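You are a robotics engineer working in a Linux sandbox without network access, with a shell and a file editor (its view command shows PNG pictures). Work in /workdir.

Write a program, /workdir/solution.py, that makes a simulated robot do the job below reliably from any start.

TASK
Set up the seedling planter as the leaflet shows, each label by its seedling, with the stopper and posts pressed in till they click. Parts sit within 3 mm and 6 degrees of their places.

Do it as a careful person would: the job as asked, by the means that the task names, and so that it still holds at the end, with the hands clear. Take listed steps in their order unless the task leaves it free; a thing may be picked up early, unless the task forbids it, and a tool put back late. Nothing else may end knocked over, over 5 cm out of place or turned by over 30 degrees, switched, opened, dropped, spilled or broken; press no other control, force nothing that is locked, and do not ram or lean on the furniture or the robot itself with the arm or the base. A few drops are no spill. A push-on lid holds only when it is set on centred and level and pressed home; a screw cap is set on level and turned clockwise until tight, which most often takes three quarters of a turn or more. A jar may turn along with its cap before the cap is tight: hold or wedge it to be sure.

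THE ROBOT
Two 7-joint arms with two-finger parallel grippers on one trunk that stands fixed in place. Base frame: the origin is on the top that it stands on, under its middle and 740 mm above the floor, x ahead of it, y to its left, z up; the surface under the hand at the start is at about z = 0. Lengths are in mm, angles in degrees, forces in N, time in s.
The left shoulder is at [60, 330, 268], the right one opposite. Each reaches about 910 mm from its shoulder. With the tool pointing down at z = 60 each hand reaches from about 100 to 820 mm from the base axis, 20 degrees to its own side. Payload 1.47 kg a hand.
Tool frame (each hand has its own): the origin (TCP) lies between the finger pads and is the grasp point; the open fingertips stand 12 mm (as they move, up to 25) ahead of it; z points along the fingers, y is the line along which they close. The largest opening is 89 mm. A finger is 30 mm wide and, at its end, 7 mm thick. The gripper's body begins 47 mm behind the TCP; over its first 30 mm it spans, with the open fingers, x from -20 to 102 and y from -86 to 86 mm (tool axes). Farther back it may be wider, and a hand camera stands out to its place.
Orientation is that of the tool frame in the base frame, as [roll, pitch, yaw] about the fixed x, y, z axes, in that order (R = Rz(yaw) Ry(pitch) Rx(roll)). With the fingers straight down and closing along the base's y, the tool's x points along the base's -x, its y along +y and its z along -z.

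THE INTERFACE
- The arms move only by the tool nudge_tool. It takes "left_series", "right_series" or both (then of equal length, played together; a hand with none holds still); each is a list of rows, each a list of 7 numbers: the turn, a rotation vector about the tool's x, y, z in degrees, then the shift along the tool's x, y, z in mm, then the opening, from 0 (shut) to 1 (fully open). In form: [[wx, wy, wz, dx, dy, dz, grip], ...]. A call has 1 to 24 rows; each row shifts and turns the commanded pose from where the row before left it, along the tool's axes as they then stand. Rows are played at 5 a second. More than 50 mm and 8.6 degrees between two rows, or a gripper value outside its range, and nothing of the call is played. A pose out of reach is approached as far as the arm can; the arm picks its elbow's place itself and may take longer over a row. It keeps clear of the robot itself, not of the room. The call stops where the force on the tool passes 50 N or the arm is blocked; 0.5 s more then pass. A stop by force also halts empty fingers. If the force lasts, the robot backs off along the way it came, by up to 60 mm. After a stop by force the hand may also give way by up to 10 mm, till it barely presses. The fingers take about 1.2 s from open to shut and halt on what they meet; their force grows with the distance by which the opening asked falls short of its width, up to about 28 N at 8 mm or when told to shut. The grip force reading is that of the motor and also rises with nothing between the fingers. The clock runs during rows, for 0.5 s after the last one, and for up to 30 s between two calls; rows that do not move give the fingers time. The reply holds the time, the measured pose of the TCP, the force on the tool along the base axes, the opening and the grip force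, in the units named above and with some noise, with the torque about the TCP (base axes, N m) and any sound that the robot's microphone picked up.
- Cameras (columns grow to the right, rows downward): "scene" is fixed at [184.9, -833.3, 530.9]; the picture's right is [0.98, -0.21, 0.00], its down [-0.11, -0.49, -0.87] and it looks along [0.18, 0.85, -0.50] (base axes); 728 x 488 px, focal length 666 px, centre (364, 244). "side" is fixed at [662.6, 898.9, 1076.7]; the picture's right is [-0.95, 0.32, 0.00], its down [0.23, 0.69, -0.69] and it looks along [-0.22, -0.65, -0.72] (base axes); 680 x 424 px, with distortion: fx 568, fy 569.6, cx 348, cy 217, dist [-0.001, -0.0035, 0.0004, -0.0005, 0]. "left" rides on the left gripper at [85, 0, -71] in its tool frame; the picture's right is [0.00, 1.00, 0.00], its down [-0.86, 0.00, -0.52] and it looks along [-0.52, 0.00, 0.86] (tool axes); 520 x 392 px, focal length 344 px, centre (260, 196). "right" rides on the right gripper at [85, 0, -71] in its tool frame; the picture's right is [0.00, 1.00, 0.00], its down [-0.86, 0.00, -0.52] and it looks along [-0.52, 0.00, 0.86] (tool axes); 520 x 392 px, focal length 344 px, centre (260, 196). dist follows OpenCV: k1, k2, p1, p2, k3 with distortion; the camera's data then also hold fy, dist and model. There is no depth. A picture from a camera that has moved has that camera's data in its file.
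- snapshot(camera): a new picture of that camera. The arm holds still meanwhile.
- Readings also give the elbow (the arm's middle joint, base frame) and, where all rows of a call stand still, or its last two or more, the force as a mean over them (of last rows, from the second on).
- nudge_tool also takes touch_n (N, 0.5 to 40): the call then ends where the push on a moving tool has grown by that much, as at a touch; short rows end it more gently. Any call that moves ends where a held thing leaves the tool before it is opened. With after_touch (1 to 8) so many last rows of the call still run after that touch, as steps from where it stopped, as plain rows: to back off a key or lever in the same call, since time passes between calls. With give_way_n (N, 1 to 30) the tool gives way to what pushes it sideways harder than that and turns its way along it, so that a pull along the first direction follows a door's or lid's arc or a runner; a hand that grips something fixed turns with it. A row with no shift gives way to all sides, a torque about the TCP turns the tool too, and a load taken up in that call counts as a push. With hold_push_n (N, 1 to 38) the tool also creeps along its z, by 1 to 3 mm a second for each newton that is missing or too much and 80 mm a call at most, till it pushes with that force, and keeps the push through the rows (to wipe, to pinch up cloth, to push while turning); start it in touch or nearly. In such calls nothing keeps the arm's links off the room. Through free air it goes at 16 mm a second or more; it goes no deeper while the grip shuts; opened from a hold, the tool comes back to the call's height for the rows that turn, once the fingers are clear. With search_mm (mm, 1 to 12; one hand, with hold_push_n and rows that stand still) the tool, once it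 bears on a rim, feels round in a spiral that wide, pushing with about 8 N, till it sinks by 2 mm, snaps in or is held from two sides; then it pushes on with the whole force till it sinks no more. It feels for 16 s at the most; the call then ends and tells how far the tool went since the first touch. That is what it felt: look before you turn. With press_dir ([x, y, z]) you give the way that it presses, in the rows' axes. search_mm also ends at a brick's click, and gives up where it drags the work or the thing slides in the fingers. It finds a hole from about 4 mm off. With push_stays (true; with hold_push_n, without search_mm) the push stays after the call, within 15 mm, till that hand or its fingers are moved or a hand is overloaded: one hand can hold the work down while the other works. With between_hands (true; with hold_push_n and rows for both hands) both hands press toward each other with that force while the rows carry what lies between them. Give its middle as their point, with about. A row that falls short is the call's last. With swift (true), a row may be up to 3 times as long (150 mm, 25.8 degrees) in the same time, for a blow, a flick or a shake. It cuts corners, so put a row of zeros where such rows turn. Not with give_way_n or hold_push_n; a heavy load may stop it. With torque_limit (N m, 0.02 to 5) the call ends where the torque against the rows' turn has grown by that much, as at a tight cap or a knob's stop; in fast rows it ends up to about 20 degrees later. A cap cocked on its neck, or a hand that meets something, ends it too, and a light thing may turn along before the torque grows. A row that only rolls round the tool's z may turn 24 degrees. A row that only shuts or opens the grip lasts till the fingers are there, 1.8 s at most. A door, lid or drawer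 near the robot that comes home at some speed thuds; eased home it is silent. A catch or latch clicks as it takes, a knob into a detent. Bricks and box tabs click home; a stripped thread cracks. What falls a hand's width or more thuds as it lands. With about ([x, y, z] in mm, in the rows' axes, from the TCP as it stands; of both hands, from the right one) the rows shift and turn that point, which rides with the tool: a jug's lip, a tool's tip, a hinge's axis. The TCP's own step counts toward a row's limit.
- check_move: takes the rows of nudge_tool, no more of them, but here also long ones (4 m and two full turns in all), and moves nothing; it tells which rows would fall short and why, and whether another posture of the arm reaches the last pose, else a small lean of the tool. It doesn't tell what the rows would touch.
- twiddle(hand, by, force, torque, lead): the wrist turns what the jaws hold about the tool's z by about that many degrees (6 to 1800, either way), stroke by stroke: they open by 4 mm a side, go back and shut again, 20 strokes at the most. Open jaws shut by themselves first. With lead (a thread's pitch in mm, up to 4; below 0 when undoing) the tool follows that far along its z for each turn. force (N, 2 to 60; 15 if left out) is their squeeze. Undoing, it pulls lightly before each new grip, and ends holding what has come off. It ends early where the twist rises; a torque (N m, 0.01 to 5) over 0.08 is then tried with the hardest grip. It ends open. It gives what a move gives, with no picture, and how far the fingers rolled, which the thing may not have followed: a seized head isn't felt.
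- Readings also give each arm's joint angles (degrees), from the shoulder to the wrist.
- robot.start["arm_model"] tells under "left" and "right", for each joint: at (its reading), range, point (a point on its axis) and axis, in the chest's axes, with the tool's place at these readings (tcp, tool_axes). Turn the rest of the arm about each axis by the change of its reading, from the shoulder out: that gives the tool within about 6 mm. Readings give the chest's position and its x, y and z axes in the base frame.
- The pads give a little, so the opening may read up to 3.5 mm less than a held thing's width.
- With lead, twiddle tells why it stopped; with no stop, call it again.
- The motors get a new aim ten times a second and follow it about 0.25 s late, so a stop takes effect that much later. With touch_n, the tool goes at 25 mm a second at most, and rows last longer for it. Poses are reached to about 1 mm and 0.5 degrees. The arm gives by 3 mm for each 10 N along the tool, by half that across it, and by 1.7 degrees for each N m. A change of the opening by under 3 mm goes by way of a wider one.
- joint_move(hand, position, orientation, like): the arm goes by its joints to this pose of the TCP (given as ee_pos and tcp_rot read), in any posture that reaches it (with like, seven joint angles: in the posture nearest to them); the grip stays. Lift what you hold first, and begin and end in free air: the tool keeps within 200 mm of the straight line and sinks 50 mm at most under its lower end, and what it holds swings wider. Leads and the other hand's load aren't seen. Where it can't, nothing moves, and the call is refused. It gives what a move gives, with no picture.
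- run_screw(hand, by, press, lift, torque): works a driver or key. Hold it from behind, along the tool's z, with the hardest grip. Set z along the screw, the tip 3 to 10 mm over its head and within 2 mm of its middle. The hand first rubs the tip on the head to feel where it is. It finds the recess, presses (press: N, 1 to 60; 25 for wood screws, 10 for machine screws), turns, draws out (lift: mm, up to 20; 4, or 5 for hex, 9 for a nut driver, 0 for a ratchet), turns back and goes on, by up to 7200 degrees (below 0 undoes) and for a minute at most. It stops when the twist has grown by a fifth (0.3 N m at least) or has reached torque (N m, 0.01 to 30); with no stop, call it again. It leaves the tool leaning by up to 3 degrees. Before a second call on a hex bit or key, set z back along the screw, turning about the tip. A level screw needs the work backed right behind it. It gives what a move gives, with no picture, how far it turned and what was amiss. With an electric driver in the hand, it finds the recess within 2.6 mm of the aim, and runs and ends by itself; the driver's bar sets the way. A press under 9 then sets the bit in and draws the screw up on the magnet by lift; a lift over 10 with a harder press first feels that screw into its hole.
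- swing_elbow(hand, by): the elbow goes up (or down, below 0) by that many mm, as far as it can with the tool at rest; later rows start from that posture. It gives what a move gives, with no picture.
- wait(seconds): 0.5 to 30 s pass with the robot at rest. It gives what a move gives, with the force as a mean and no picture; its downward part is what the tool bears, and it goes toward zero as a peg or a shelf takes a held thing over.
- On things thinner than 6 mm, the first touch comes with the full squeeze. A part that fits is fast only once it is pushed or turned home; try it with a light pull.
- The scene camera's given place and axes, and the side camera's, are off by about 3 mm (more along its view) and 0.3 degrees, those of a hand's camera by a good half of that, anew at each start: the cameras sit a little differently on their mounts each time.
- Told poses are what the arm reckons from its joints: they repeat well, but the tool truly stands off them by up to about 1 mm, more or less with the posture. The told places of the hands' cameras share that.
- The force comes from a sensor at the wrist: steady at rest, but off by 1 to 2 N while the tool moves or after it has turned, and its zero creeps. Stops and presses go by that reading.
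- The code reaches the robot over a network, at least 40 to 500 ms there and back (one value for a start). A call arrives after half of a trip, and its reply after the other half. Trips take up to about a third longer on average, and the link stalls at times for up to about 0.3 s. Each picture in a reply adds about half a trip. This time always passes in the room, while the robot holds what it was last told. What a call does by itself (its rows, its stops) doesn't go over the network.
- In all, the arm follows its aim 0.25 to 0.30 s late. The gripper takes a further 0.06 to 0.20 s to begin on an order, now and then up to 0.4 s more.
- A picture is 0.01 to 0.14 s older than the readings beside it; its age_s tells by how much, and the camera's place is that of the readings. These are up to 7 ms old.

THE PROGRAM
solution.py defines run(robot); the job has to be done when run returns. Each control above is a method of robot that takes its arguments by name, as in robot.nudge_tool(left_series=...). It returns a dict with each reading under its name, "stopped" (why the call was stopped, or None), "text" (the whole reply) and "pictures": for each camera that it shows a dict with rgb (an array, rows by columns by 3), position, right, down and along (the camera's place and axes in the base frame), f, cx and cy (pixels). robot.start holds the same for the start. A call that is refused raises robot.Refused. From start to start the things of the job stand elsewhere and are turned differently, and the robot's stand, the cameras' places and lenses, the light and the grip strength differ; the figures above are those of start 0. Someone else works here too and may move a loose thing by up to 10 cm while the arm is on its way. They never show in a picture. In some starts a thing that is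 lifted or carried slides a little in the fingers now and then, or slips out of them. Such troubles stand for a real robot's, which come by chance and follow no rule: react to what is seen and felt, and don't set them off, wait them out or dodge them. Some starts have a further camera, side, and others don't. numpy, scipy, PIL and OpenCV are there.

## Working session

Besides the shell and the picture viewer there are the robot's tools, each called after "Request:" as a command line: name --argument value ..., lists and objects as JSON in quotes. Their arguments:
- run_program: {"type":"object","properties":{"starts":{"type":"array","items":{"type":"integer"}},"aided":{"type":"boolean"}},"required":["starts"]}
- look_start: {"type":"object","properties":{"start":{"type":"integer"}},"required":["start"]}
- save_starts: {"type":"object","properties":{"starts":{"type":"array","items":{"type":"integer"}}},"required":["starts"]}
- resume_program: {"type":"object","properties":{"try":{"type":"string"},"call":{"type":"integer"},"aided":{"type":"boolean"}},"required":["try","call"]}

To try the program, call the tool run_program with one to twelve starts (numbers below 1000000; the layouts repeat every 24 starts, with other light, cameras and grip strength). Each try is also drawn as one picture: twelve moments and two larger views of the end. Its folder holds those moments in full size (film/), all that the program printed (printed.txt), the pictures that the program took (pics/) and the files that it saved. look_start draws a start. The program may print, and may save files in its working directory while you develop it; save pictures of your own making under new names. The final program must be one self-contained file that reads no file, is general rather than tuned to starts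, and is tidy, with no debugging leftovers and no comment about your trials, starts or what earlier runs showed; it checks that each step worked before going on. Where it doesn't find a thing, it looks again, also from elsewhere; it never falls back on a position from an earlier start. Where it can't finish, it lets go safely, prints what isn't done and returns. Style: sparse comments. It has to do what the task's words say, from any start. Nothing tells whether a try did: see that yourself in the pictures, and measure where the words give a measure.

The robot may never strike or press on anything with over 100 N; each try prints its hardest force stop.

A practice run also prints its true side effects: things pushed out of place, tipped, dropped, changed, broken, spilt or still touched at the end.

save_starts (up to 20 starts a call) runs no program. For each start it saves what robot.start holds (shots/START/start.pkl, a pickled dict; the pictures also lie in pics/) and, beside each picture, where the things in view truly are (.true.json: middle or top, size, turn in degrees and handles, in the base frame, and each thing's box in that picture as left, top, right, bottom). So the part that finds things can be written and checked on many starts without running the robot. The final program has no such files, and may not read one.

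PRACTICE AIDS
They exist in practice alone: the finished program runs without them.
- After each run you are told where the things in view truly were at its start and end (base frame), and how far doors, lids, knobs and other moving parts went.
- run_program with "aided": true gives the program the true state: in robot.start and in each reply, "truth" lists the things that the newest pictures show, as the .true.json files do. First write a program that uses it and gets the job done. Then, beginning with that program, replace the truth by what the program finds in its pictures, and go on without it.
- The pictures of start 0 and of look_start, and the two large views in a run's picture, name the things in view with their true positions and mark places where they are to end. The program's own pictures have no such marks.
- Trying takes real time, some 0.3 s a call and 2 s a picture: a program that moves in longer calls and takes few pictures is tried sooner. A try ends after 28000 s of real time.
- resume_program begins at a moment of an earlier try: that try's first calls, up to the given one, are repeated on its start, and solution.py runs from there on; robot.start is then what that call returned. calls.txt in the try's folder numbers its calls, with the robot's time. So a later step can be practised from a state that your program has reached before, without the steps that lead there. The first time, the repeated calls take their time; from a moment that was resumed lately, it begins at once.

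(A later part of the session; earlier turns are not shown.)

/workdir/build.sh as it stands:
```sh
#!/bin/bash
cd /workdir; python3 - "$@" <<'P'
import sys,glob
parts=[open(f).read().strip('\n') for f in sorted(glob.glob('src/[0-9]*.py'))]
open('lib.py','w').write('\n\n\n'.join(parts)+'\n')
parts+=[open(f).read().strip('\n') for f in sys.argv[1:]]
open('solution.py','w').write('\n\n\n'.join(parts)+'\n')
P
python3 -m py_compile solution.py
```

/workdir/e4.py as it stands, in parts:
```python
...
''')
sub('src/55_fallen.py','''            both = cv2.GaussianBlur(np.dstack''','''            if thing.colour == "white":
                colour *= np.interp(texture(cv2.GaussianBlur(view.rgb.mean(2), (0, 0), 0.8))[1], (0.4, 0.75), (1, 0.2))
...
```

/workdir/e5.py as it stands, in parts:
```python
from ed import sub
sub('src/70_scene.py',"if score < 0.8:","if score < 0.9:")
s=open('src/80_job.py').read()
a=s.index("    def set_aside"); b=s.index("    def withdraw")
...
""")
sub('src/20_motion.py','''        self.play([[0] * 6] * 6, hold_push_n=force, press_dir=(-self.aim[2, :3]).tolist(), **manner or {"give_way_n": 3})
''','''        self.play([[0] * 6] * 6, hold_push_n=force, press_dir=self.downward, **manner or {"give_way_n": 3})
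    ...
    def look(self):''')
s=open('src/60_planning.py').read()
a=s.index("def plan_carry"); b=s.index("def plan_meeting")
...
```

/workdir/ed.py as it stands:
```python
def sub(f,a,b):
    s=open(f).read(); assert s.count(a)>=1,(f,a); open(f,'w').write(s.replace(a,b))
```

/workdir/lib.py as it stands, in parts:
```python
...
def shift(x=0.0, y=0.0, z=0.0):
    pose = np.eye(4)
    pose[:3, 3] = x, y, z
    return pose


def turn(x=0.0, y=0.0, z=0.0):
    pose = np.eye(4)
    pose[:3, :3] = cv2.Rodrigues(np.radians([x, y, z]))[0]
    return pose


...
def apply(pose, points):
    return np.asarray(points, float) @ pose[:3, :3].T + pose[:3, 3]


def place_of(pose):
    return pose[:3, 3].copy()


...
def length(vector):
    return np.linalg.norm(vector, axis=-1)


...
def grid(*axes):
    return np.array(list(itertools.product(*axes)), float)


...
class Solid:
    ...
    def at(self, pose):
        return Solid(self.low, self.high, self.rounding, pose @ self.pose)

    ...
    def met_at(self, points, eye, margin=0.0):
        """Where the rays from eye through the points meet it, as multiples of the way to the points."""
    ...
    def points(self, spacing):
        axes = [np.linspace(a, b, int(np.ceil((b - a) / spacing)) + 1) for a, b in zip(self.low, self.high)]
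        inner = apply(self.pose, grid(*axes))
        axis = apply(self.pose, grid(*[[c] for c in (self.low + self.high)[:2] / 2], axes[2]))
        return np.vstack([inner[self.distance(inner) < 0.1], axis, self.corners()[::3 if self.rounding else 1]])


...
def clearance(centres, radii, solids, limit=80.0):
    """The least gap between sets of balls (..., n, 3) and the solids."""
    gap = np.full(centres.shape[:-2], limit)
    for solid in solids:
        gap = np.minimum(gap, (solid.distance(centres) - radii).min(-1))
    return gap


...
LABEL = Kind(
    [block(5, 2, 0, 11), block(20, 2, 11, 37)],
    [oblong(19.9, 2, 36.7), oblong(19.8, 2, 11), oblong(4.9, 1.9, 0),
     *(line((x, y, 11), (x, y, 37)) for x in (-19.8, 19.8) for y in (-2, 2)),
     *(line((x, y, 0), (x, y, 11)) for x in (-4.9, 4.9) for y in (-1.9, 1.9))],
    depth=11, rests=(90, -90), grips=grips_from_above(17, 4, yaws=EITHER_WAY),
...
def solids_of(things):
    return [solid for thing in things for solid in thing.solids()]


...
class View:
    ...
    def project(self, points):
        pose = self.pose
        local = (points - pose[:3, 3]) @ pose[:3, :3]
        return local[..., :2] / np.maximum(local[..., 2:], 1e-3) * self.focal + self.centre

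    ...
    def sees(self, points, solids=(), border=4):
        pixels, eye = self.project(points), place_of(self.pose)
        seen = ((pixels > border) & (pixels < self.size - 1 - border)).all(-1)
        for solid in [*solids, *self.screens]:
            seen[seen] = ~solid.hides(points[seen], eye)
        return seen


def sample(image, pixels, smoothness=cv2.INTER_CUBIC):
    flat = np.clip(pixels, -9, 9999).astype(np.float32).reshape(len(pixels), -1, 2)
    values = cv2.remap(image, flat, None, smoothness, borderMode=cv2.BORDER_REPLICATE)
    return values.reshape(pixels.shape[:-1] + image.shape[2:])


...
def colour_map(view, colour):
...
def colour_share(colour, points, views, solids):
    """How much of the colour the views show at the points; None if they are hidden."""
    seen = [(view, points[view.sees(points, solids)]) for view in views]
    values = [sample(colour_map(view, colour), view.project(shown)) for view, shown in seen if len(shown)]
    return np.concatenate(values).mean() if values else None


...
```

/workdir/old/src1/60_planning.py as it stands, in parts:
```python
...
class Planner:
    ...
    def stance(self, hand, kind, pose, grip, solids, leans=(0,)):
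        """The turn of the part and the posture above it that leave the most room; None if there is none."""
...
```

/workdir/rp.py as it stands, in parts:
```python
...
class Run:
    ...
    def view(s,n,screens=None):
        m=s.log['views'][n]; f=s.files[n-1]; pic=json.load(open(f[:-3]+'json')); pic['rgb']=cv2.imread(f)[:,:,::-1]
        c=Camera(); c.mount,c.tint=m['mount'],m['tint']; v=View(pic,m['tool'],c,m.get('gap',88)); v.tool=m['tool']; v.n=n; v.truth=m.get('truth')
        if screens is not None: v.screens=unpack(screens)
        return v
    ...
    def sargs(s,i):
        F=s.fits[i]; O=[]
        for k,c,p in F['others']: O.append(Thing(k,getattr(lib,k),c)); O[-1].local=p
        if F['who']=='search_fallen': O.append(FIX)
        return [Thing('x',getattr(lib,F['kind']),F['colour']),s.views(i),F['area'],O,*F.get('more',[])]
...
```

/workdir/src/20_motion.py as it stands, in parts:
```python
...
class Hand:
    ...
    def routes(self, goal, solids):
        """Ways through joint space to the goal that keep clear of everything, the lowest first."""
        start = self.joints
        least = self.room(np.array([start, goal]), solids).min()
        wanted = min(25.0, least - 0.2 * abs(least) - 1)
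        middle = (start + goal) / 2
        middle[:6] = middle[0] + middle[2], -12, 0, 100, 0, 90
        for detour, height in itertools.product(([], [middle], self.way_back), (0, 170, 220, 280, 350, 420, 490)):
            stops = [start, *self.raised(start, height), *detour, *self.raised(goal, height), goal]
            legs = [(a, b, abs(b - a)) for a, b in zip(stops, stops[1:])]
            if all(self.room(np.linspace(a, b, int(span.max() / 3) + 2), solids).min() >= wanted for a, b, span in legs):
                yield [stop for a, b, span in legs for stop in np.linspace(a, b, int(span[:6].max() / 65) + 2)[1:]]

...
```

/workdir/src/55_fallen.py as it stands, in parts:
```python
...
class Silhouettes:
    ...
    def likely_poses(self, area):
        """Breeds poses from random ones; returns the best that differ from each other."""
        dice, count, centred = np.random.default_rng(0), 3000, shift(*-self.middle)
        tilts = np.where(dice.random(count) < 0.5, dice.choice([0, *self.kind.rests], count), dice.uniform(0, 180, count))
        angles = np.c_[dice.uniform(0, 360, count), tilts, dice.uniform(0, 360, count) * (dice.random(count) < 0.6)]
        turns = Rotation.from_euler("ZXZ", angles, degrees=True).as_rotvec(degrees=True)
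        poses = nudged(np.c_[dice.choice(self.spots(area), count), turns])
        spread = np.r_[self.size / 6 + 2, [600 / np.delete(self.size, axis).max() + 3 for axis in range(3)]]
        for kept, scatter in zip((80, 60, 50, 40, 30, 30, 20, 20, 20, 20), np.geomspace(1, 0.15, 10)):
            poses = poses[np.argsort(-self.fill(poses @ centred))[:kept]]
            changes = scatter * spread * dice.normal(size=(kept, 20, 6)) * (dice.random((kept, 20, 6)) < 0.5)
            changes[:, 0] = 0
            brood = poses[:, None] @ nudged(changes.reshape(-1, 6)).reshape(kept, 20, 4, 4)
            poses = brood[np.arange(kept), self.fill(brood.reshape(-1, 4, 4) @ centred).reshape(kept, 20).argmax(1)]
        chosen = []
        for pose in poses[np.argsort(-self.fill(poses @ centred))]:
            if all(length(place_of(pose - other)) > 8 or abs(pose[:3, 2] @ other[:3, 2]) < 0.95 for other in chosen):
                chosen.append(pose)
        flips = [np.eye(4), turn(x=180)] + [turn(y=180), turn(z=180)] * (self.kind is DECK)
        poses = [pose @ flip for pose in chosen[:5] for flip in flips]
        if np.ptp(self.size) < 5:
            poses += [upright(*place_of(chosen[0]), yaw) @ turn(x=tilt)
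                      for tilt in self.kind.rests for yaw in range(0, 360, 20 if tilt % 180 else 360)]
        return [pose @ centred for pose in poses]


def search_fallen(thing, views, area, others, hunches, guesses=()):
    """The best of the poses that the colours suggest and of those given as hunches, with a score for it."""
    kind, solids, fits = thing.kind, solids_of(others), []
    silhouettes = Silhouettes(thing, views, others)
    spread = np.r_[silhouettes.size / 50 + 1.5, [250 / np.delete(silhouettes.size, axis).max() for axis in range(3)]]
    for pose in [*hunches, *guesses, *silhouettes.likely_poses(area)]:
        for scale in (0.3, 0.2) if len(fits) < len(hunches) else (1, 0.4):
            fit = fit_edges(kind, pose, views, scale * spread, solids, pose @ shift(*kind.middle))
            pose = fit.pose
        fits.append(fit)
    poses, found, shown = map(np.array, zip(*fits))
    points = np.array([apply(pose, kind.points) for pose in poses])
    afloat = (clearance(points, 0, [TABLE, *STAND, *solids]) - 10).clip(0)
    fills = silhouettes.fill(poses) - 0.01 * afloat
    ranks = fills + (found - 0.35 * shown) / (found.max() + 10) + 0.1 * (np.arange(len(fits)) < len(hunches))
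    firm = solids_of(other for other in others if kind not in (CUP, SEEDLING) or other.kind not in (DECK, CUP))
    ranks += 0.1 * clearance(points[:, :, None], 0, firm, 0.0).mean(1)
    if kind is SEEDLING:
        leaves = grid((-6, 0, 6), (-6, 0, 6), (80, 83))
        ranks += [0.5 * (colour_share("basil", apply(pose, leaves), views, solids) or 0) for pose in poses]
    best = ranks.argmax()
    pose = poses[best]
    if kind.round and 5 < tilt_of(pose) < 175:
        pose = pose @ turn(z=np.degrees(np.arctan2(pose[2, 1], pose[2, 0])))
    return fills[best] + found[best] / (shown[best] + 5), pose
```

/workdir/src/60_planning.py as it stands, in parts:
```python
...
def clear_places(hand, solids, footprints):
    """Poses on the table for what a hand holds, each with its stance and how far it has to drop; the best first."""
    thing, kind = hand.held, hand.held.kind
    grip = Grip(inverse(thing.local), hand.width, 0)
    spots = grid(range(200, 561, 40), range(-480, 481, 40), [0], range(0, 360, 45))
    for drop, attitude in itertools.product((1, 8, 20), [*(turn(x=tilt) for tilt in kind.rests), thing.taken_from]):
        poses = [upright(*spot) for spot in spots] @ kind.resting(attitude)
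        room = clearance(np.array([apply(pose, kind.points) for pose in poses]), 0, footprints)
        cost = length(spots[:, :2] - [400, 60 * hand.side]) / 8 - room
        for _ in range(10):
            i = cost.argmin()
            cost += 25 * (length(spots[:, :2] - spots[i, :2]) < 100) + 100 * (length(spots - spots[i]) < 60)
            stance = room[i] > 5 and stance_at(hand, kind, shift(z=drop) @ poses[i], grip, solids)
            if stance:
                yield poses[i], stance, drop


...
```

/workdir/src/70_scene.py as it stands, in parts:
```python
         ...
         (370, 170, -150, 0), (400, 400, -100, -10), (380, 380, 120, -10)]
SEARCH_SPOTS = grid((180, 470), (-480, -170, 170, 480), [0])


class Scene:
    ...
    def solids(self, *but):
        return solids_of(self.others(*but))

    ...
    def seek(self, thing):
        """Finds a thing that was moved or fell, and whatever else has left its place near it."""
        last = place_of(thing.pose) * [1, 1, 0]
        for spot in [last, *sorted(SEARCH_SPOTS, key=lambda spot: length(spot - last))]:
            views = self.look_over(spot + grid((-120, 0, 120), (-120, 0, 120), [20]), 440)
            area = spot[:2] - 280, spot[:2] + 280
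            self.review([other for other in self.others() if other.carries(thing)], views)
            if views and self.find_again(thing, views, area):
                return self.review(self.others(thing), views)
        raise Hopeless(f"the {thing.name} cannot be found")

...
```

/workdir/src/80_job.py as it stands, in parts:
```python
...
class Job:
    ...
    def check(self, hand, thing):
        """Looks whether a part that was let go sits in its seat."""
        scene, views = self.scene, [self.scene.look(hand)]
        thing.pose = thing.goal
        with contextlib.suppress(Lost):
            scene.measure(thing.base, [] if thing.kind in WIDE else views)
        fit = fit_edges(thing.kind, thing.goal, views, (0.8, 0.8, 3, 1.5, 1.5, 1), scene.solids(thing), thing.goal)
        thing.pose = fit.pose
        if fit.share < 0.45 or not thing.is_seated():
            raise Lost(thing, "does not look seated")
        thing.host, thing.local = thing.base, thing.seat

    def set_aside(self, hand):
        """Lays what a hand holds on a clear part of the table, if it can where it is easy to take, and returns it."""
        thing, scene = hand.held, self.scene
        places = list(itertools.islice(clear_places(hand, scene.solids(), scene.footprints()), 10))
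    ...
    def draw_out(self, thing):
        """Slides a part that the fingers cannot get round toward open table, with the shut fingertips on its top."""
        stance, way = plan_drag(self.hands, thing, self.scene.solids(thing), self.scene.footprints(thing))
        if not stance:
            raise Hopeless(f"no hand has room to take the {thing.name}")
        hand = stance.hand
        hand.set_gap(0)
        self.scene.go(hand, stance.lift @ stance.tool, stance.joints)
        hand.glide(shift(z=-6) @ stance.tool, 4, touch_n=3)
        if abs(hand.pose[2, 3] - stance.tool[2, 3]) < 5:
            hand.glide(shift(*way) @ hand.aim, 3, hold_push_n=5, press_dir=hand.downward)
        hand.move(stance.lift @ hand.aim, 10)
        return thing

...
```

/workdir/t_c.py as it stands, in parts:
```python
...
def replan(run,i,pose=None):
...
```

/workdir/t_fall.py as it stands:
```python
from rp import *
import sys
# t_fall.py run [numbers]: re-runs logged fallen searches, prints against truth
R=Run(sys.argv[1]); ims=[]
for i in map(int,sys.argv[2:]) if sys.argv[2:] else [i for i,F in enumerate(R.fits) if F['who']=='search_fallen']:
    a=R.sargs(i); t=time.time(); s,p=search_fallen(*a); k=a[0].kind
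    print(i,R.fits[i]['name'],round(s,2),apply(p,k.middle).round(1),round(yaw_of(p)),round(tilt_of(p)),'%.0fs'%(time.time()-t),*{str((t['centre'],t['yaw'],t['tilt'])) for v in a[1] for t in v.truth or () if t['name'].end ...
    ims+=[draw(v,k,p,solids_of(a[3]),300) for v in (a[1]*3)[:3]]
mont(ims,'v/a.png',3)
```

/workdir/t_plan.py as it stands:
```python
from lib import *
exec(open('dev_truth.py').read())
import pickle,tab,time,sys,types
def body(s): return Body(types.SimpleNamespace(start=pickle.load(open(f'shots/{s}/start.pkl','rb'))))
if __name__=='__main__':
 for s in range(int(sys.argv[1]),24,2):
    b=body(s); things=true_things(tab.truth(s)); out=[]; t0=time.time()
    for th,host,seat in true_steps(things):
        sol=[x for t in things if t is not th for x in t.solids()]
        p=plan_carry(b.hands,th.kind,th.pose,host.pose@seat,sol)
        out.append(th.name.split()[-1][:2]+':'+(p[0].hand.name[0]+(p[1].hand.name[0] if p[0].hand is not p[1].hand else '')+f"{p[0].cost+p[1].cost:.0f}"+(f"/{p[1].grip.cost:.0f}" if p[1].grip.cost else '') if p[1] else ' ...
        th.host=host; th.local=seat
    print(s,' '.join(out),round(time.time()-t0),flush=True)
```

```bash
cd /workdir && cp -r src src_bak7 && python3 st2.py 018 | cut -c1-600
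```

```text
018_start120
   deck : Pll <is not where it was.> S21=1.41 z11 t0 S23=0.0 Pll DROP-end <slipped out.> S45=1.42 z81 t7 Prr
   net cup : Pll <net cup slipped out.> S89=1.69 z26 t1 Pll
   basil label : Prr DROP-end <slipped out.> S167=1.52 z82 t93 Plr
   radish label : Prr DROP-way <slipped out.> S207=1.29 z37 t180 Prl <is not between fingers.> S229=1.3 z37 t179 Prl <is not between fingers.> S251=1.36 z36 t179 Prl <is not between fingers.> S273=1.31 z36 t180 Prl <is not between fingers.> S295=1.33 z37 t179 Prl <is not between fingers.> S317=1.35 z37 t180 Prl <is not between fingers.> S339=1.34 z36 t179 Prl <is not between fingers.> S361=1.36 z36 t179 Prl <is not between fingers.> S383=1.34 z36 t179 Prl <is not between fingers.> S405=1.35 z37 t179 Prl <is not between fingers.> S427=1.32 z36 t179 Prl <is not between fingers.> S449=1.35 z36 t1
   squash label : Prr DROP-lift <slipped out.> S498=1.31 z26 t0 Prr
   light bar : Prr DROP-way <slipped out.> S551=1.62 z10 t0 Prr DROP-lift <slipped out.> S574=1.65 z10 t0 Prr
018_start121
   deck : Pll DROP-way <slipped out.> S20=1.33 z10 t0 Pll DROP-way <slipped out.> S43=1.37 z10 t0 Pll
   basil label : Prr DROP-way <slipped out.> S143=1.45 z26 t1 Prr DROP-lift <slipped out.> S165=1.33 z26 t1 S167=0.0 Prr
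   radish label : Prr DROP-way <slipped out.> S200=1.25 z36 t179 Prl <is not between fingers.> S222=1.16 z36 t180 Prl <is not between fingers.> S244=1.14 z36 t179 Prl <is not between fingers.> S266=1.13 z37 t180 Prl <is not between fingers.> S288=1.14 z37 t180 Prl <is not between fingers.> S310=1.14 z37 t180 Prl <is not between fingers.> S332=1.2 z37 t179 Prl <is not between fingers.> S354=1.16 z37 t179 Prl <is not between fingers.> S376=1.18 z37 t179 Prl <is not between fingers.> S398=1.14 z37 t180 Prl <is not between fingers.> S420=1.4 z26 t0 Prr
   squash label : Prr DROP-lift <slipped out.> S454=1.46 z26 t1 S456=0.41 z133 t0 Prr
   light bar : Prr <slipped out.> S508=1.55 z9 t180 P- Q- <was drawn out of a tight s> S528=1.61 z9 t179 Prl <slipped out.> S553=1.73 z9 t180 Prl
018_start122
   deck : Pll DROP-way <slipped out.> S20=1.43 z84 t3 Prr DROP-way <slipped out.> S43=1.44 z60 t20 Prr <slipped out.> S66=1.45 z58 t19 Prr
   net cup : Prr <right arm finds no way to > <right arm finds no way to >
   basil label : Pll DROP-end <slipped out.> S172=1.53 z83 t50 P- Qw40 <is not between fingers.> S194=1.36 z78 t66 P- Q- <was drawn out of a tight s> S214=1.37 z78 t69 P- Q- <was drawn out of a tight s> S234=1.47 z78 t89 P- Q- <was drawn out of a tight s> S254=1.48 z77 t89 P- Q- <was drawn out of a tight s> S274=1.5 z79 t100 P- Q- <was drawn out of a tight s> S294=1.39 z78 t93 P- Q- <was drawn out of a tight s> S314=1.44 z82 t93 Prl
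   radish label : Prr DROP-end <slipped out.> S354=1.37 z87 t0 Prr
   squash label : Prr DROP-end <slipped out.> S386=1.42 z82 t94 Prl <slipped out.> S422=1.3 z2 t90 Plr
   light bar : Pll DROP-lift <slipped out.> S481=1.75 z10 t0 Prr DROP-end <slipped out.> S504=1.24 z24 t94 Prl <it does not go in.> <it does not go in.> Pll <was laid down for a better> S595=1.71 z10 t0 Pll
018_start123
   deck : Pll DROP-way <slipped out.> S20=1.38 z10 t0 Pll
   basil label : Pll DROP-lift <slipped out.> S122=1.37 z26 t1 Pll
   radish label : Pll DROP-way <slipped out.> S156=1.64 z2 t91 P- Qw40 Prl <was laid down for a better> S179=1.44 z2 t91 Prl <slipped out.> S203=1.69 z2 t89 Prl
   squash label : Pll DROP-end <slipped out.> S241=1.32 z81 t93 Prl <is not between fingers.> S263=1.38 z82 t93 Plr <is not between fingers.> S285=1.16 z76 t68 P- Qw40 <force on tool changed by a> P- Q- <was drawn out of a tight s> S308=1.36 z82 t93 Plr
   light bar : Pll DROP-end <slipped out.> <left arm finds no way to [> <left arm finds no way to [> <left arm finds no way to [> <left arm finds no way to [> <left arm finds no way to [> <left arm finds no way to [> <left arm finds no way to [> <left arm finds no way to [> <left arm finds no way to [> <left arm finds no way to [> <left arm finds no way to [> <left arm finds no way to [> <left arm finds no way to [> <Stopping (dev skip) could >
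   end <Stopping: left arm finds n>
018_start124
   deck : Pll DROP-way <slipped out.> S20=1.45 z10 t0 Pll DROP-way <slipped out.> S43=1.46 z10 t0 Pll
   radish seedling : Prr <radish seedling slipped ou> S123=1.3 z42 t0 Prr
   basil label : Prr DROP-way <slipped out.> S167=1.24 z26 t1 Prr DROP-way <slipped out.> S189=1.49 z1 t89 Prl
   radish label : Prr DROP-end <slipped out.> S229=1.34 z81 t89 Plr
   squash label : Prr DROP-end <slipped out.> S267=1.55 z82 t50 P- Qw40 Pll <was laid down for a better> S290=1.37 z2 t89 P- Qw40 <is not between fingers.> S312=1.31 z1 t91 P- Q- <was drawn out of a tight s> S332=1.29 z1 t90 P- Q- <was drawn out of a tight s> S352=1.27 z1 t90 P- Qw37 Prl <slipped out.> S375=1.47 z2 t91 P- Qw37 <is not between fingers.> S397=1.49 z1 t89 P- Qw37 Plr <was laid down for a better> S420=1.2 z2 t90 Plr <is not where it was.> S443=1.18 z1 t90 Plr
   light bar : Pll DROP-lift <slipped out.> S502=1.43 z9 t0 Pll DROP-end <slipped out.> S525=1.29 z9 t0 Pll <is not where it was.> S548=1.37 z10 t0 Prr <it does not go in.> <it does not go in.> Pll <was laid down for a better> S642=1.77 z10 t0 Pll
018_start125
   deck : Pll <is not where it was.> S21=1.39 z10 t0 Pll DROP-lift <slipped out.> S44=1.39 z11 t0 Pll DROP-way <slipped out.> S67=1.33 z10 t0 Pll <slipped out.> S124=1.41 z68 t0
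   basil label : Prr DROP-way <slipped out.> S212=1.52 z25 t0 Prr
   radish label : Prr DROP-end <slipped out.> S244=1.39 z99 t1 Prr DROP-way <slipped out.> S266=1.3 z81 t86 P- Q- <was drawn out of a tight s> S286=1.29 z82 t87 Prl
   squash label : Prr DROP-way <slipped out.> S324=1.03 z86 t0 Prr
   light bar : Pll DROP-end <slipped out.> S377=1.7 z9 t180 Plr <it does not go in.>
018_start126
   deck : Pll DROP-lift <slipped out.> S20=1.43 z11 t0 Pll DROP-lift <slipped out.> S43=1.37 z10 t0 Pll
   basil label : Prr DROP-way <slipped out.> S142=1.75 z14 t48 Prl
   radish label : Prr DROP-lift <slipped out.> S182=1.57 z26 t1 Prr DROP-way <slipped out.> S204=1.51 z26 t1 Prr
   squash label : Prr DROP-end <slipped out.> S238=1.61 z78 t66 P- Qw40 Prl <was laid down for a better> S261=1.64 z2 t90 Prl
   light bar : Prr DROP-end <slipped out.> S320=1.62 z9 t179 Prl
018_start127
   deck : Pll <is not where it was.> S21=1.37 z10 t0 Pll DROP-lift <slipped out.> S44=1.38 z10 t0 Pll
   basil label : Prr DROP-way <slipped out.> S139=1.62 z2 t92 Prl
   radish label : Prr <slipped out.> S179=1.57 z26 t1 Prr
   squash label : Prr DROP-lift <slipped out.> S213=1.53 z25 t0 Prr DROP-way <slipped out.> S235=1.33 z2 t92 Prl
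   light bar : Prr DROP-way <slipped out.> S293=1.64 z9 t0 R R R S294=1.72 z9 t0 Prr DROP-lift <slipped out.> S317=1.64 z10 t0 Prr
018_start128
   deck : Pll DROP-way <slipped out.> S20=1.43 z84 t4 Prr DROP-lift <slipped out.> S43=1.41 z83 t9 Prr
   basil label : Prr DROP-way <slipped out.> S149=1.46 z2 t89 Prl
   radish label : Prr <slipped out.> S189=1.53 z26 t0 Prr
   squash label : Prr DROP-way <slipped out.> S223=1.46 z20 t89 Prl
   light bar : Prr R R R <right arm finds no way to > Pll DROP-way <slipped out.> S282=1.6 z9 t179 Plr DROP-way <slipped out.> S307=1.56 z9 t176 Plr <it does not go in.>
018_start129
   deck : Pll DROP-way <slipped out.> S20=1.45 z83 t13 Pll
   basil label : Prr DROP-lift <slipped out.> S120=1.41 z25 t0 Prr DROP-lift <slipped out.> S142=1.43 z25 t1 Prr
   radish label : Prr DROP-end <slipped out.> S176=1.66 z83 t50 P- Qw40 <is not between fingers.> S198=1.49 z77 t69 P- Q- <was drawn out of a tight s> S218=1.4 z78 t62 P- Qw40 Plr <was laid down for a better> S241=1.37 z1 t92 Prl
   squash label : Prr DROP-way <slipped out.> S279=1.41 z38 t90 P- Qw4 P- P- P- P- P- P- P- P- P- P- DROP-way <slipped out.> S311=1.36 z38 t90 P- Qw4 P- P- P- P- P- P- P- P- P- P- <was laid down for a better> S343=1.32 z19 t90 P- Qw4 P- P- P- P- P- P- P- P- P- P- <was laid down for a better> S375=1.27 z20 t89 P- Qw4 P- P- P- P- P- P- P- P- P- P- <was laid down for a better> S407=1.3 z20 t90 P- Qw4 P- P- P- P- P- P- P- P- P- P- <was laid down for a better> S439=1.3 z20 t90 P- Qw4 P- P- P- P- P- P- P- P- P- P- <was laid down for a better> S471=1.29 z19 t90 P- Qw4 P- P- P- P- P- P- P- P- P- P- <w
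   light bar : Prr DROP-end <slipped out.> S719=1.61 z10 t0 S737=0.6 z29 t17 Prr
   end S771=1.43 z1 t91
```

```bash
cd /workdir && ./py t_fall.py 018_start120 206 207; cp v/a.png v/b.png; ./py t_fall.py 018_start124 228 229 312 332
```

```text
206 radish label 1.52 [ 436.3 -216.    26. ] -91 1 3s ([436.0, -216.0, 26.0], -90.0, 0)
207 radish label 1.29 [ 435.9 -215.8   36.6] 89 180 3s ([436.0, -216.0, 26.0], -90.0, 0)
228 radish label 1.15 [351.  115.   81.4] 95 90 3s ([341.0, 114.0, 82.0], -85.0, 90)
229 radish label 1.34 [351.6 115.1  81.1] 95 89 3s ([341.0, 114.0, 82.0], -85.0, 90)
312 squash label 1.31 [226.5 372.1   1.1] -32 91 3s ([227.0, 372.0, 2.0], -32.0, 90)
332 squash label 1.29 [227.2 339.5   1.4] -32 90 3s ([227.0, 340.0, 2.0], -32.0, 90)
```

View /workdir/v/a.png

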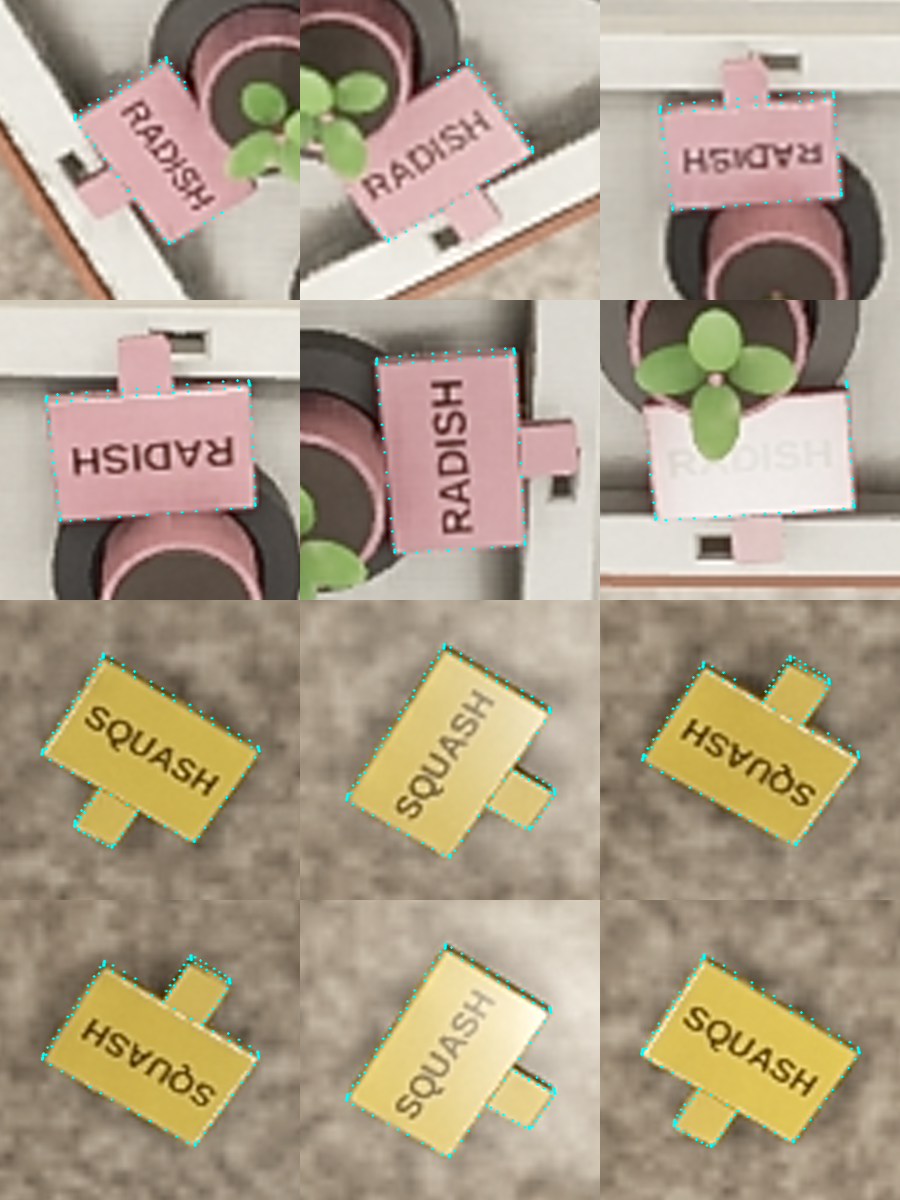

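```bash
cd /workdir && cat > t_x.py <<'E'
from t_c import *
r=Run('018_start124')
for i,F in enumerate(r.fits):
    if F['who']=='plan' and 285<i<400:
        print(i,F['pose'][2].round(3),apply(F['pose'],LABEL.points)[:,2].min().round(1))
        replan('018_start124',i); replan('018_start124',i,lambda p:shift(z=-apply(p,LABEL.points)[:,2].min())@p)
E
./py t_x.py
```

```text
288 [-0.43 -0.64  0.64  3.42] 0.0
018_start124 288 LABEL ['left c60 w4 r10 t40', 'left c18 w4 r13 t30'] 0  0
018_start124 288 LABEL ['left c60 w4 r10 t40', 'left c18 w4 r13 t30'] 0  0
308 [ 0.   -1.    0.01  1.39] -0.6
018_start124 308 LABEL None 0 rescue left c21 w40 r36 t12 [ 320. -218.] 1 True; 1
018_start124 308 LABEL None 0 rescue left c21 w40 r37 t12 [ 320. -218.] 1 True; 2
330 [ 0.01 -1.   -0.01  1.32] -1.3
018_start124 330 LABEL None 0 drag left c8 w0 r36 t30 [ -0. -35.   0.] 3
018_start124 330 LABEL None 0 rescue left c21 w40 r37 t11 [ 320. -218.] 1 True; 2
350 [ 0.   -1.    0.01  1.3 ] -0.7
018_start124 350 LABEL None 0 drag left c8 w0 r36 t30 [33.81  9.06  0.  ] 3
018_start124 350 LABEL None 0 rescue left c22 w40 r32 t12 [ 320. -218.] 1 True; 2
370 [-0.01  1.    0.01  0.71] -1.4
018_start124 370 LABEL None 0 rescue right c22 w37 r21 t1 [ 320. -182.] 1 True; 1
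018_start124 370 LABEL None 0 rescue left c19 w40 r36 t11 [ 320. -182.] 1 True; 2
373 [0. 1. 0. 2.] 0.0
018_start124 373 LABEL ['right c6 w40 r26 t0', 'left c7 w4 r13 t0'] 0 meet [ 417. -119.  357.] 1
018_start124 373 LABEL ['right c6 w40 r26 t0', 'left c7 w4 r13 t0'] 0 meet [ 417. -119.  357.] 1
393 [-0.01 -1.   -0.02  1.93] -0.9
018_start124 393 LABEL None 0 rescue right c19 w37 r7 t1 [ 320. -218.] 1 True; 1
018_start124 393 LABEL None 0 rescue right c19 w37 r7 t1 [ 320. -218.] 1 True; 1
```

```bash
cd /workdir && cat > e.py <<'E'
from ed import sub
sub('src/55_fallen.py','''def search_fallen(''','''def tab_share(label, pose, views, solids):
    """How much of a label's colour shows where its tab would be, in the views that see the tab beside the plate."""
    tab, plate = apply(pose, grid((-2, 0, 2), [0], (2.5, 4, 5.5))), LABEL.solids[1].at(pose)
    aside = [view for view in views if np.isinf(plate.met_at(tab, place_of(view.pose), 0.5)).all()]
    share = colour_share(label.colour, tab, aside, solids)
    return 0.5 if share is None else share


def search_fallen(''')
sub('src/55_fallen.py','''    return fills[best] + found[best] / (shown[best] + 5), pose
''','''    if kind is LABEL:
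        pose = max(pose, pose @ shift(z=48) @ turn(x=180), key=lambda way: tab_share(thing, way, views, solids))
    sunk = max(-apply(pose, kind.points)[:, 2].min(), 0)
    return fills[best] + found[best] / (shown[best] + 5), shift(z=sunk) @ pose
''')
sub('src/60_planning.py','''    for drop, attitude in itertools.product((1, 8, 20), [*(turn(x=tilt) for tilt in kind.rests), thing.taken_from]):
''','''    toppling = turn(x=215) @ thing.local
    attitudes = [*(turn(x=tilt) for tilt in kind.rests), toppling if hand.width < 5 else thing.taken_from]
    for drop, attitude in itertools.product((1, 8, 20), attitudes):
''')
sub('src/70_scene.py','''        last = place_of(thing.pose) * [1, 1, 0]
''','''        thing.pose = shift(z=min(TOP_OF_PLANTER - thing.pose[2, 3], 0)) @ thing.pose
        last = place_of(thing.pose) * [1, 1, 0]
''')
sub('src/70_scene.py','''SEARCH_SPOTS = grid((180, 470), (-480, -170, 170, 480), [0])
''','''SEARCH_SPOTS = grid((180, 470), (-480, -170, 170, 480), [0])
TOP_OF_PLANTER = 242
''')
sub('src/80_job.py','''        thing.host, thing.local = thing.base, thing.seat

''','''        thing.host, thing.local = thing.base, thing.seat
        if thing.kind is LABEL and thing.fallen:
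            scene.seek(thing)

''')
sub('src/80_job.py','if abs(hand.pose[2, 3] - stance.tool[2, 3]) < 5:','if abs(hand.pose[2, 3] - stance.tool[2, 3]) < 12:')
sub('src/20_motion.py','(0, 170, 220, 280, 350, 420, 490)','(0, 170, 220, 280, 350, 420, 490, 560)')
E
python3 e.py && ./build.sh dev_log.py && cat > t_lab.py <<'E'
from rp import *
import sys
for d in sorted(glob.glob('runs/01[678]_*'))[int(sys.argv[1])::2]:
    try: R=Run(d.split('/')[1])
    except Exception as e: continue
    seen=set()
    for i,F in enumerate(R.fits):
        if F['who']!='search_fallen' or F['kind']!='LABEL' or len(F['more'][1])!=1 or F['out'][0]<0.9: continue
        if abs(F['area'][1][0]-F['area'][0][0])>200: continue
        a=R.sargs(i); T=[t for v in a[1] for t in v.truth or () if t['name'].endswith(F['name'])]
        if not T: continue
        key=(F['name'],tuple(np.round(np.array(T[0]['centre'])/5)))
        if key in seen: continue
        seen.add(key); s,p=search_fallen(*a); S=solids_of(a[3])
        e=length(apply(p,LABEL.middle)-T[0]['centre']); e0=length(apply(F['out'][1],LABEL.middle)-T[0]['centre'])
        print(d[5:],i,F['colour'][:3],'%.1f %.1f'%(e0,e),'t',T[0]['tilt'],'tab %.2f %.2f'%(tab_share(a[0],p,a[1],S),tab_share(a[0],p@shift(z=48)@turn(x=180),a[1],S)),'BAD' if e>4 else '',flush=True)
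E
(./py t_lab.py 0 > o0.txt & ./py t_lab.py 1 > o1.txt; wait); cat o0.txt o1.txt | wc -l; cat o0.txt o1.txt | awk '$4>3||$5>3||$9-$10<0.3'
```

```text
0Traceback (most recent call last):
  File "/workdir/t_lab.py", line 8, in <module>
    if F['who']!='search_fallen' or F['kind']!='LABEL' or len(F['more'][1])!=1 or F['out'][0]<0.9: continue
                                                              ~~~~~~~~~^^^
IndexError: tuple index out of range
Traceback (most recent call last):
  File "/workdir/t_lab.py", line 8, in <module>
    if F['who']!='search_fallen' or F['kind']!='LABEL' or len(F['more'][1])!=1 or F['out'][0]<0.9: continue
                                                              ~~~~~~~~~^^^
IndexError: tuple index out of range
```

```bash
cd /workdir && sed -i "s/ or len(F\['more'\]\[1\])!=1//" t_lab.py && (./py t_lab.py 0 > o0.txt & ./py t_lab.py 1 > o1.txt; wait); cat o0.txt o1.txt | wc -l; cat o0.txt o1.txt | awk '$4>3||$5>3||$9-$10<0.3'
```

```text
70
017_start112 104 rad 0.8 0.8 t 0 tab 0.50 0.50 
018_start120 207 rad 10.6 10.6 t 0 tab 0.50 0.50 BAD
018_start120 498 squ 0.8 0.8 t 0 tab 0.50 0.50 
018_start122 172 bas 0.5 0.5 t 50 tab 1.00 0.77 
018_start122 354 rad 0.4 0.4 t 0 tab 0.50 0.50 
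018_start124 167 bas 0.7 0.7 t 0 tab 0.50 0.50 
018_start124 229 rad 10.7 10.7 t 90 tab 0.50 0.41 BAD
018_start124 420 squ 0.9 0.8 t 90 tab 0.13 0.00 
018_start126 182 rad 0.6 0.6 t 0 tab 0.50 0.50 
018_start126 238 squ 1.1 1.1 t 66 tab 0.94 0.64 
018_start128 189 rad 0.4 0.4 t 0 tab 0.50 0.50 
017_start111 161 rad 0.3 0.3 t 0 tab 0.50 0.50 
017_start117 235 rad 0.6 0.6 t 0 tab 0.50 0.50 
018_start121 143 bas 0.5 0.5 t 0 tab 0.50 0.50 
018_start121 200 rad 10.2 10.2 t 0 tab 0.50 0.50 BAD
018_start121 454 squ 0.2 0.2 t 0 tab 0.50 0.50 
018_start123 122 bas 1.1 1.1 t 0 tab 0.50 0.50 
018_start123 285 squ 0.6 0.6 t 69 tab 0.14 0.00 
018_start125 212 bas 0.8 0.8 t 0 tab 0.50 0.50 
018_start125 244 rad 0.4 0.4 t 0 tab 0.50 0.50 
018_start125 324 squ 0.6 0.6 t 0 tab 0.50 0.50 
018_start127 179 rad 0.8 0.8 t 0 tab 0.50 0.50 
018_start127 213 squ 0.8 0.8 t 0 tab 0.50 0.50 
018_start129 120 bas 1.2 1.2 t 0 tab 0.50 0.50 
018_start129 176 rad 0.4 0.4 t 50 tab 1.00 0.71 
018_start129 771 squ 1.1 1.0 t 90 tab 0.21 0.00 
```

```bash
cd /workdir && cat > t_x.py <<'E'
from rp import *
R=Run('018_start124'); a=R.sargs(229); p=R.fits[229]['out'][1]@shift(z=48)@turn(x=180); S=solids_of(a[3])
tab=apply(p,grid((-2,0,2),[0],(2.5,4,5.5)))
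for v in a[1]:
    light = np.log(cv2.GaussianBlur(v.rgb, (0, 0), 0.8) / (v.camera.tint * v.grey[1]) + 0.04); l=sample(light.astype(np.float32),v.project(tab)).mean(0)
    print(v.sees(tab,S).mean(), sample(colour_map(v,'radish'),v.project(tab)).mean(), sample(v.rgb,v.project(tab)).mean(0), l[0]-l[1], l[1]-l[2], l.max())
print(len(LABEL.points), clearance(apply(R.fits[229]['out'][1],LABEL.points)[:,None],0,S,0.).mean(), clearance(apply(p,LABEL.points)[:,None],0,S,0.).mean())
R=Run('018_start124'); a=R.sargs(420); p=R.fits[420]['out'][1]; tab=apply(p,grid((-2,0,2),[0],(2.5,4,5.5)))
for v in a[1]:
    light = np.log(cv2.GaussianBlur(v.rgb, (0, 0), 0.8) / (v.camera.tint * v.grey[1]) + 0.04); l=sample(light.astype(np.float32),v.project(tab)).mean(0)
    print(v.sees(tab,S).mean(), sample(colour_map(v,'squash'),v.project(tab)).mean(), sample(v.rgb,v.project(tab)).mean(0), l[0]-l[1], l[1]-l[2], l.max())
E
./py t_x.py
```

```text
1.0 0.68452615 [210.42 158.02 160.1 ] 0.16845259 -0.18445137 0.38083294
1.0 0.5429036 [201.87 153.74 155.15] 0.15429035 -0.18072024 0.34850562
1.0 0.0 [216.46 187.46 183.71] 0.03148943 -0.1539604 0.5587068
47 -1.670816625667888 -0.03199133679587331
1.0 0.379454 [248.43 226.23 110.59] -0.0041572154 0.5180901 0.34035677
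1.0 0.0 [241.6  221.43 117.19] -0.0103594065 0.44448107 0.2876864
1.0 0.0 [254.09 238.5  167.46] -0.035252273 0.17363226 0.33185402
```

```bash
cd /workdir && cp src_bak7/55_fallen.py src/55_fallen.py && cat > e.py <<'E'
from ed import sub
sub('src/55_fallen.py','''    return fills[best] + found[best] / (shown[best] + 5), pose
''','''    sunk = max(-apply(pose, kind.points)[:, 2].min(), 0)
    return fills[best] + found[best] / (shown[best] + 5), shift(z=sunk) @ pose
''')
sub('src/55_fallen.py','''        poses = [pose @ flip for''','''        flips += [shift(z=11) @ turn(x=180)] * (self.kind is LABEL)
        poses = [pose @ flip for''')
sub('src/55_fallen.py','''    ranks += 0.1 * clearance(points[:, :, None], 0, firm, 0.0).mean(1)
''','''    ranks += 0.1 * np.where(np.arange(len(fits)) < len(hunches), 1, clearance(points[:, :, None], 0, firm, 0.0).mean(1))
''')
sub('src/55_fallen.py',''' / (found.max() + 10) + 0.1 * (np.arange(len(fits)) < len(hunches))
''',''' / (found.max() + 10)
''')
E
python3 e.py && ./build.sh dev_log.py && sed -i "s/'tab %.2f %.2f'%(.*,S)),'BAD'/round(s,2),'BAD'/" t_lab.py && (./py t_lab.py 0 > o0.txt & ./py t_lab.py 1 > o1.txt; wait); cat o0.txt o1.txt | wc -l; cat o0.txt o1.txt | awk '$4>2||$5>2'
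```

```text
70
018_start120 207 rad 10.6 0.3 t 0 1.45 
018_start124 229 rad 10.7 1.1 t 90 1.27 
018_start121 200 rad 10.2 0.5 t 0 1.38 
```

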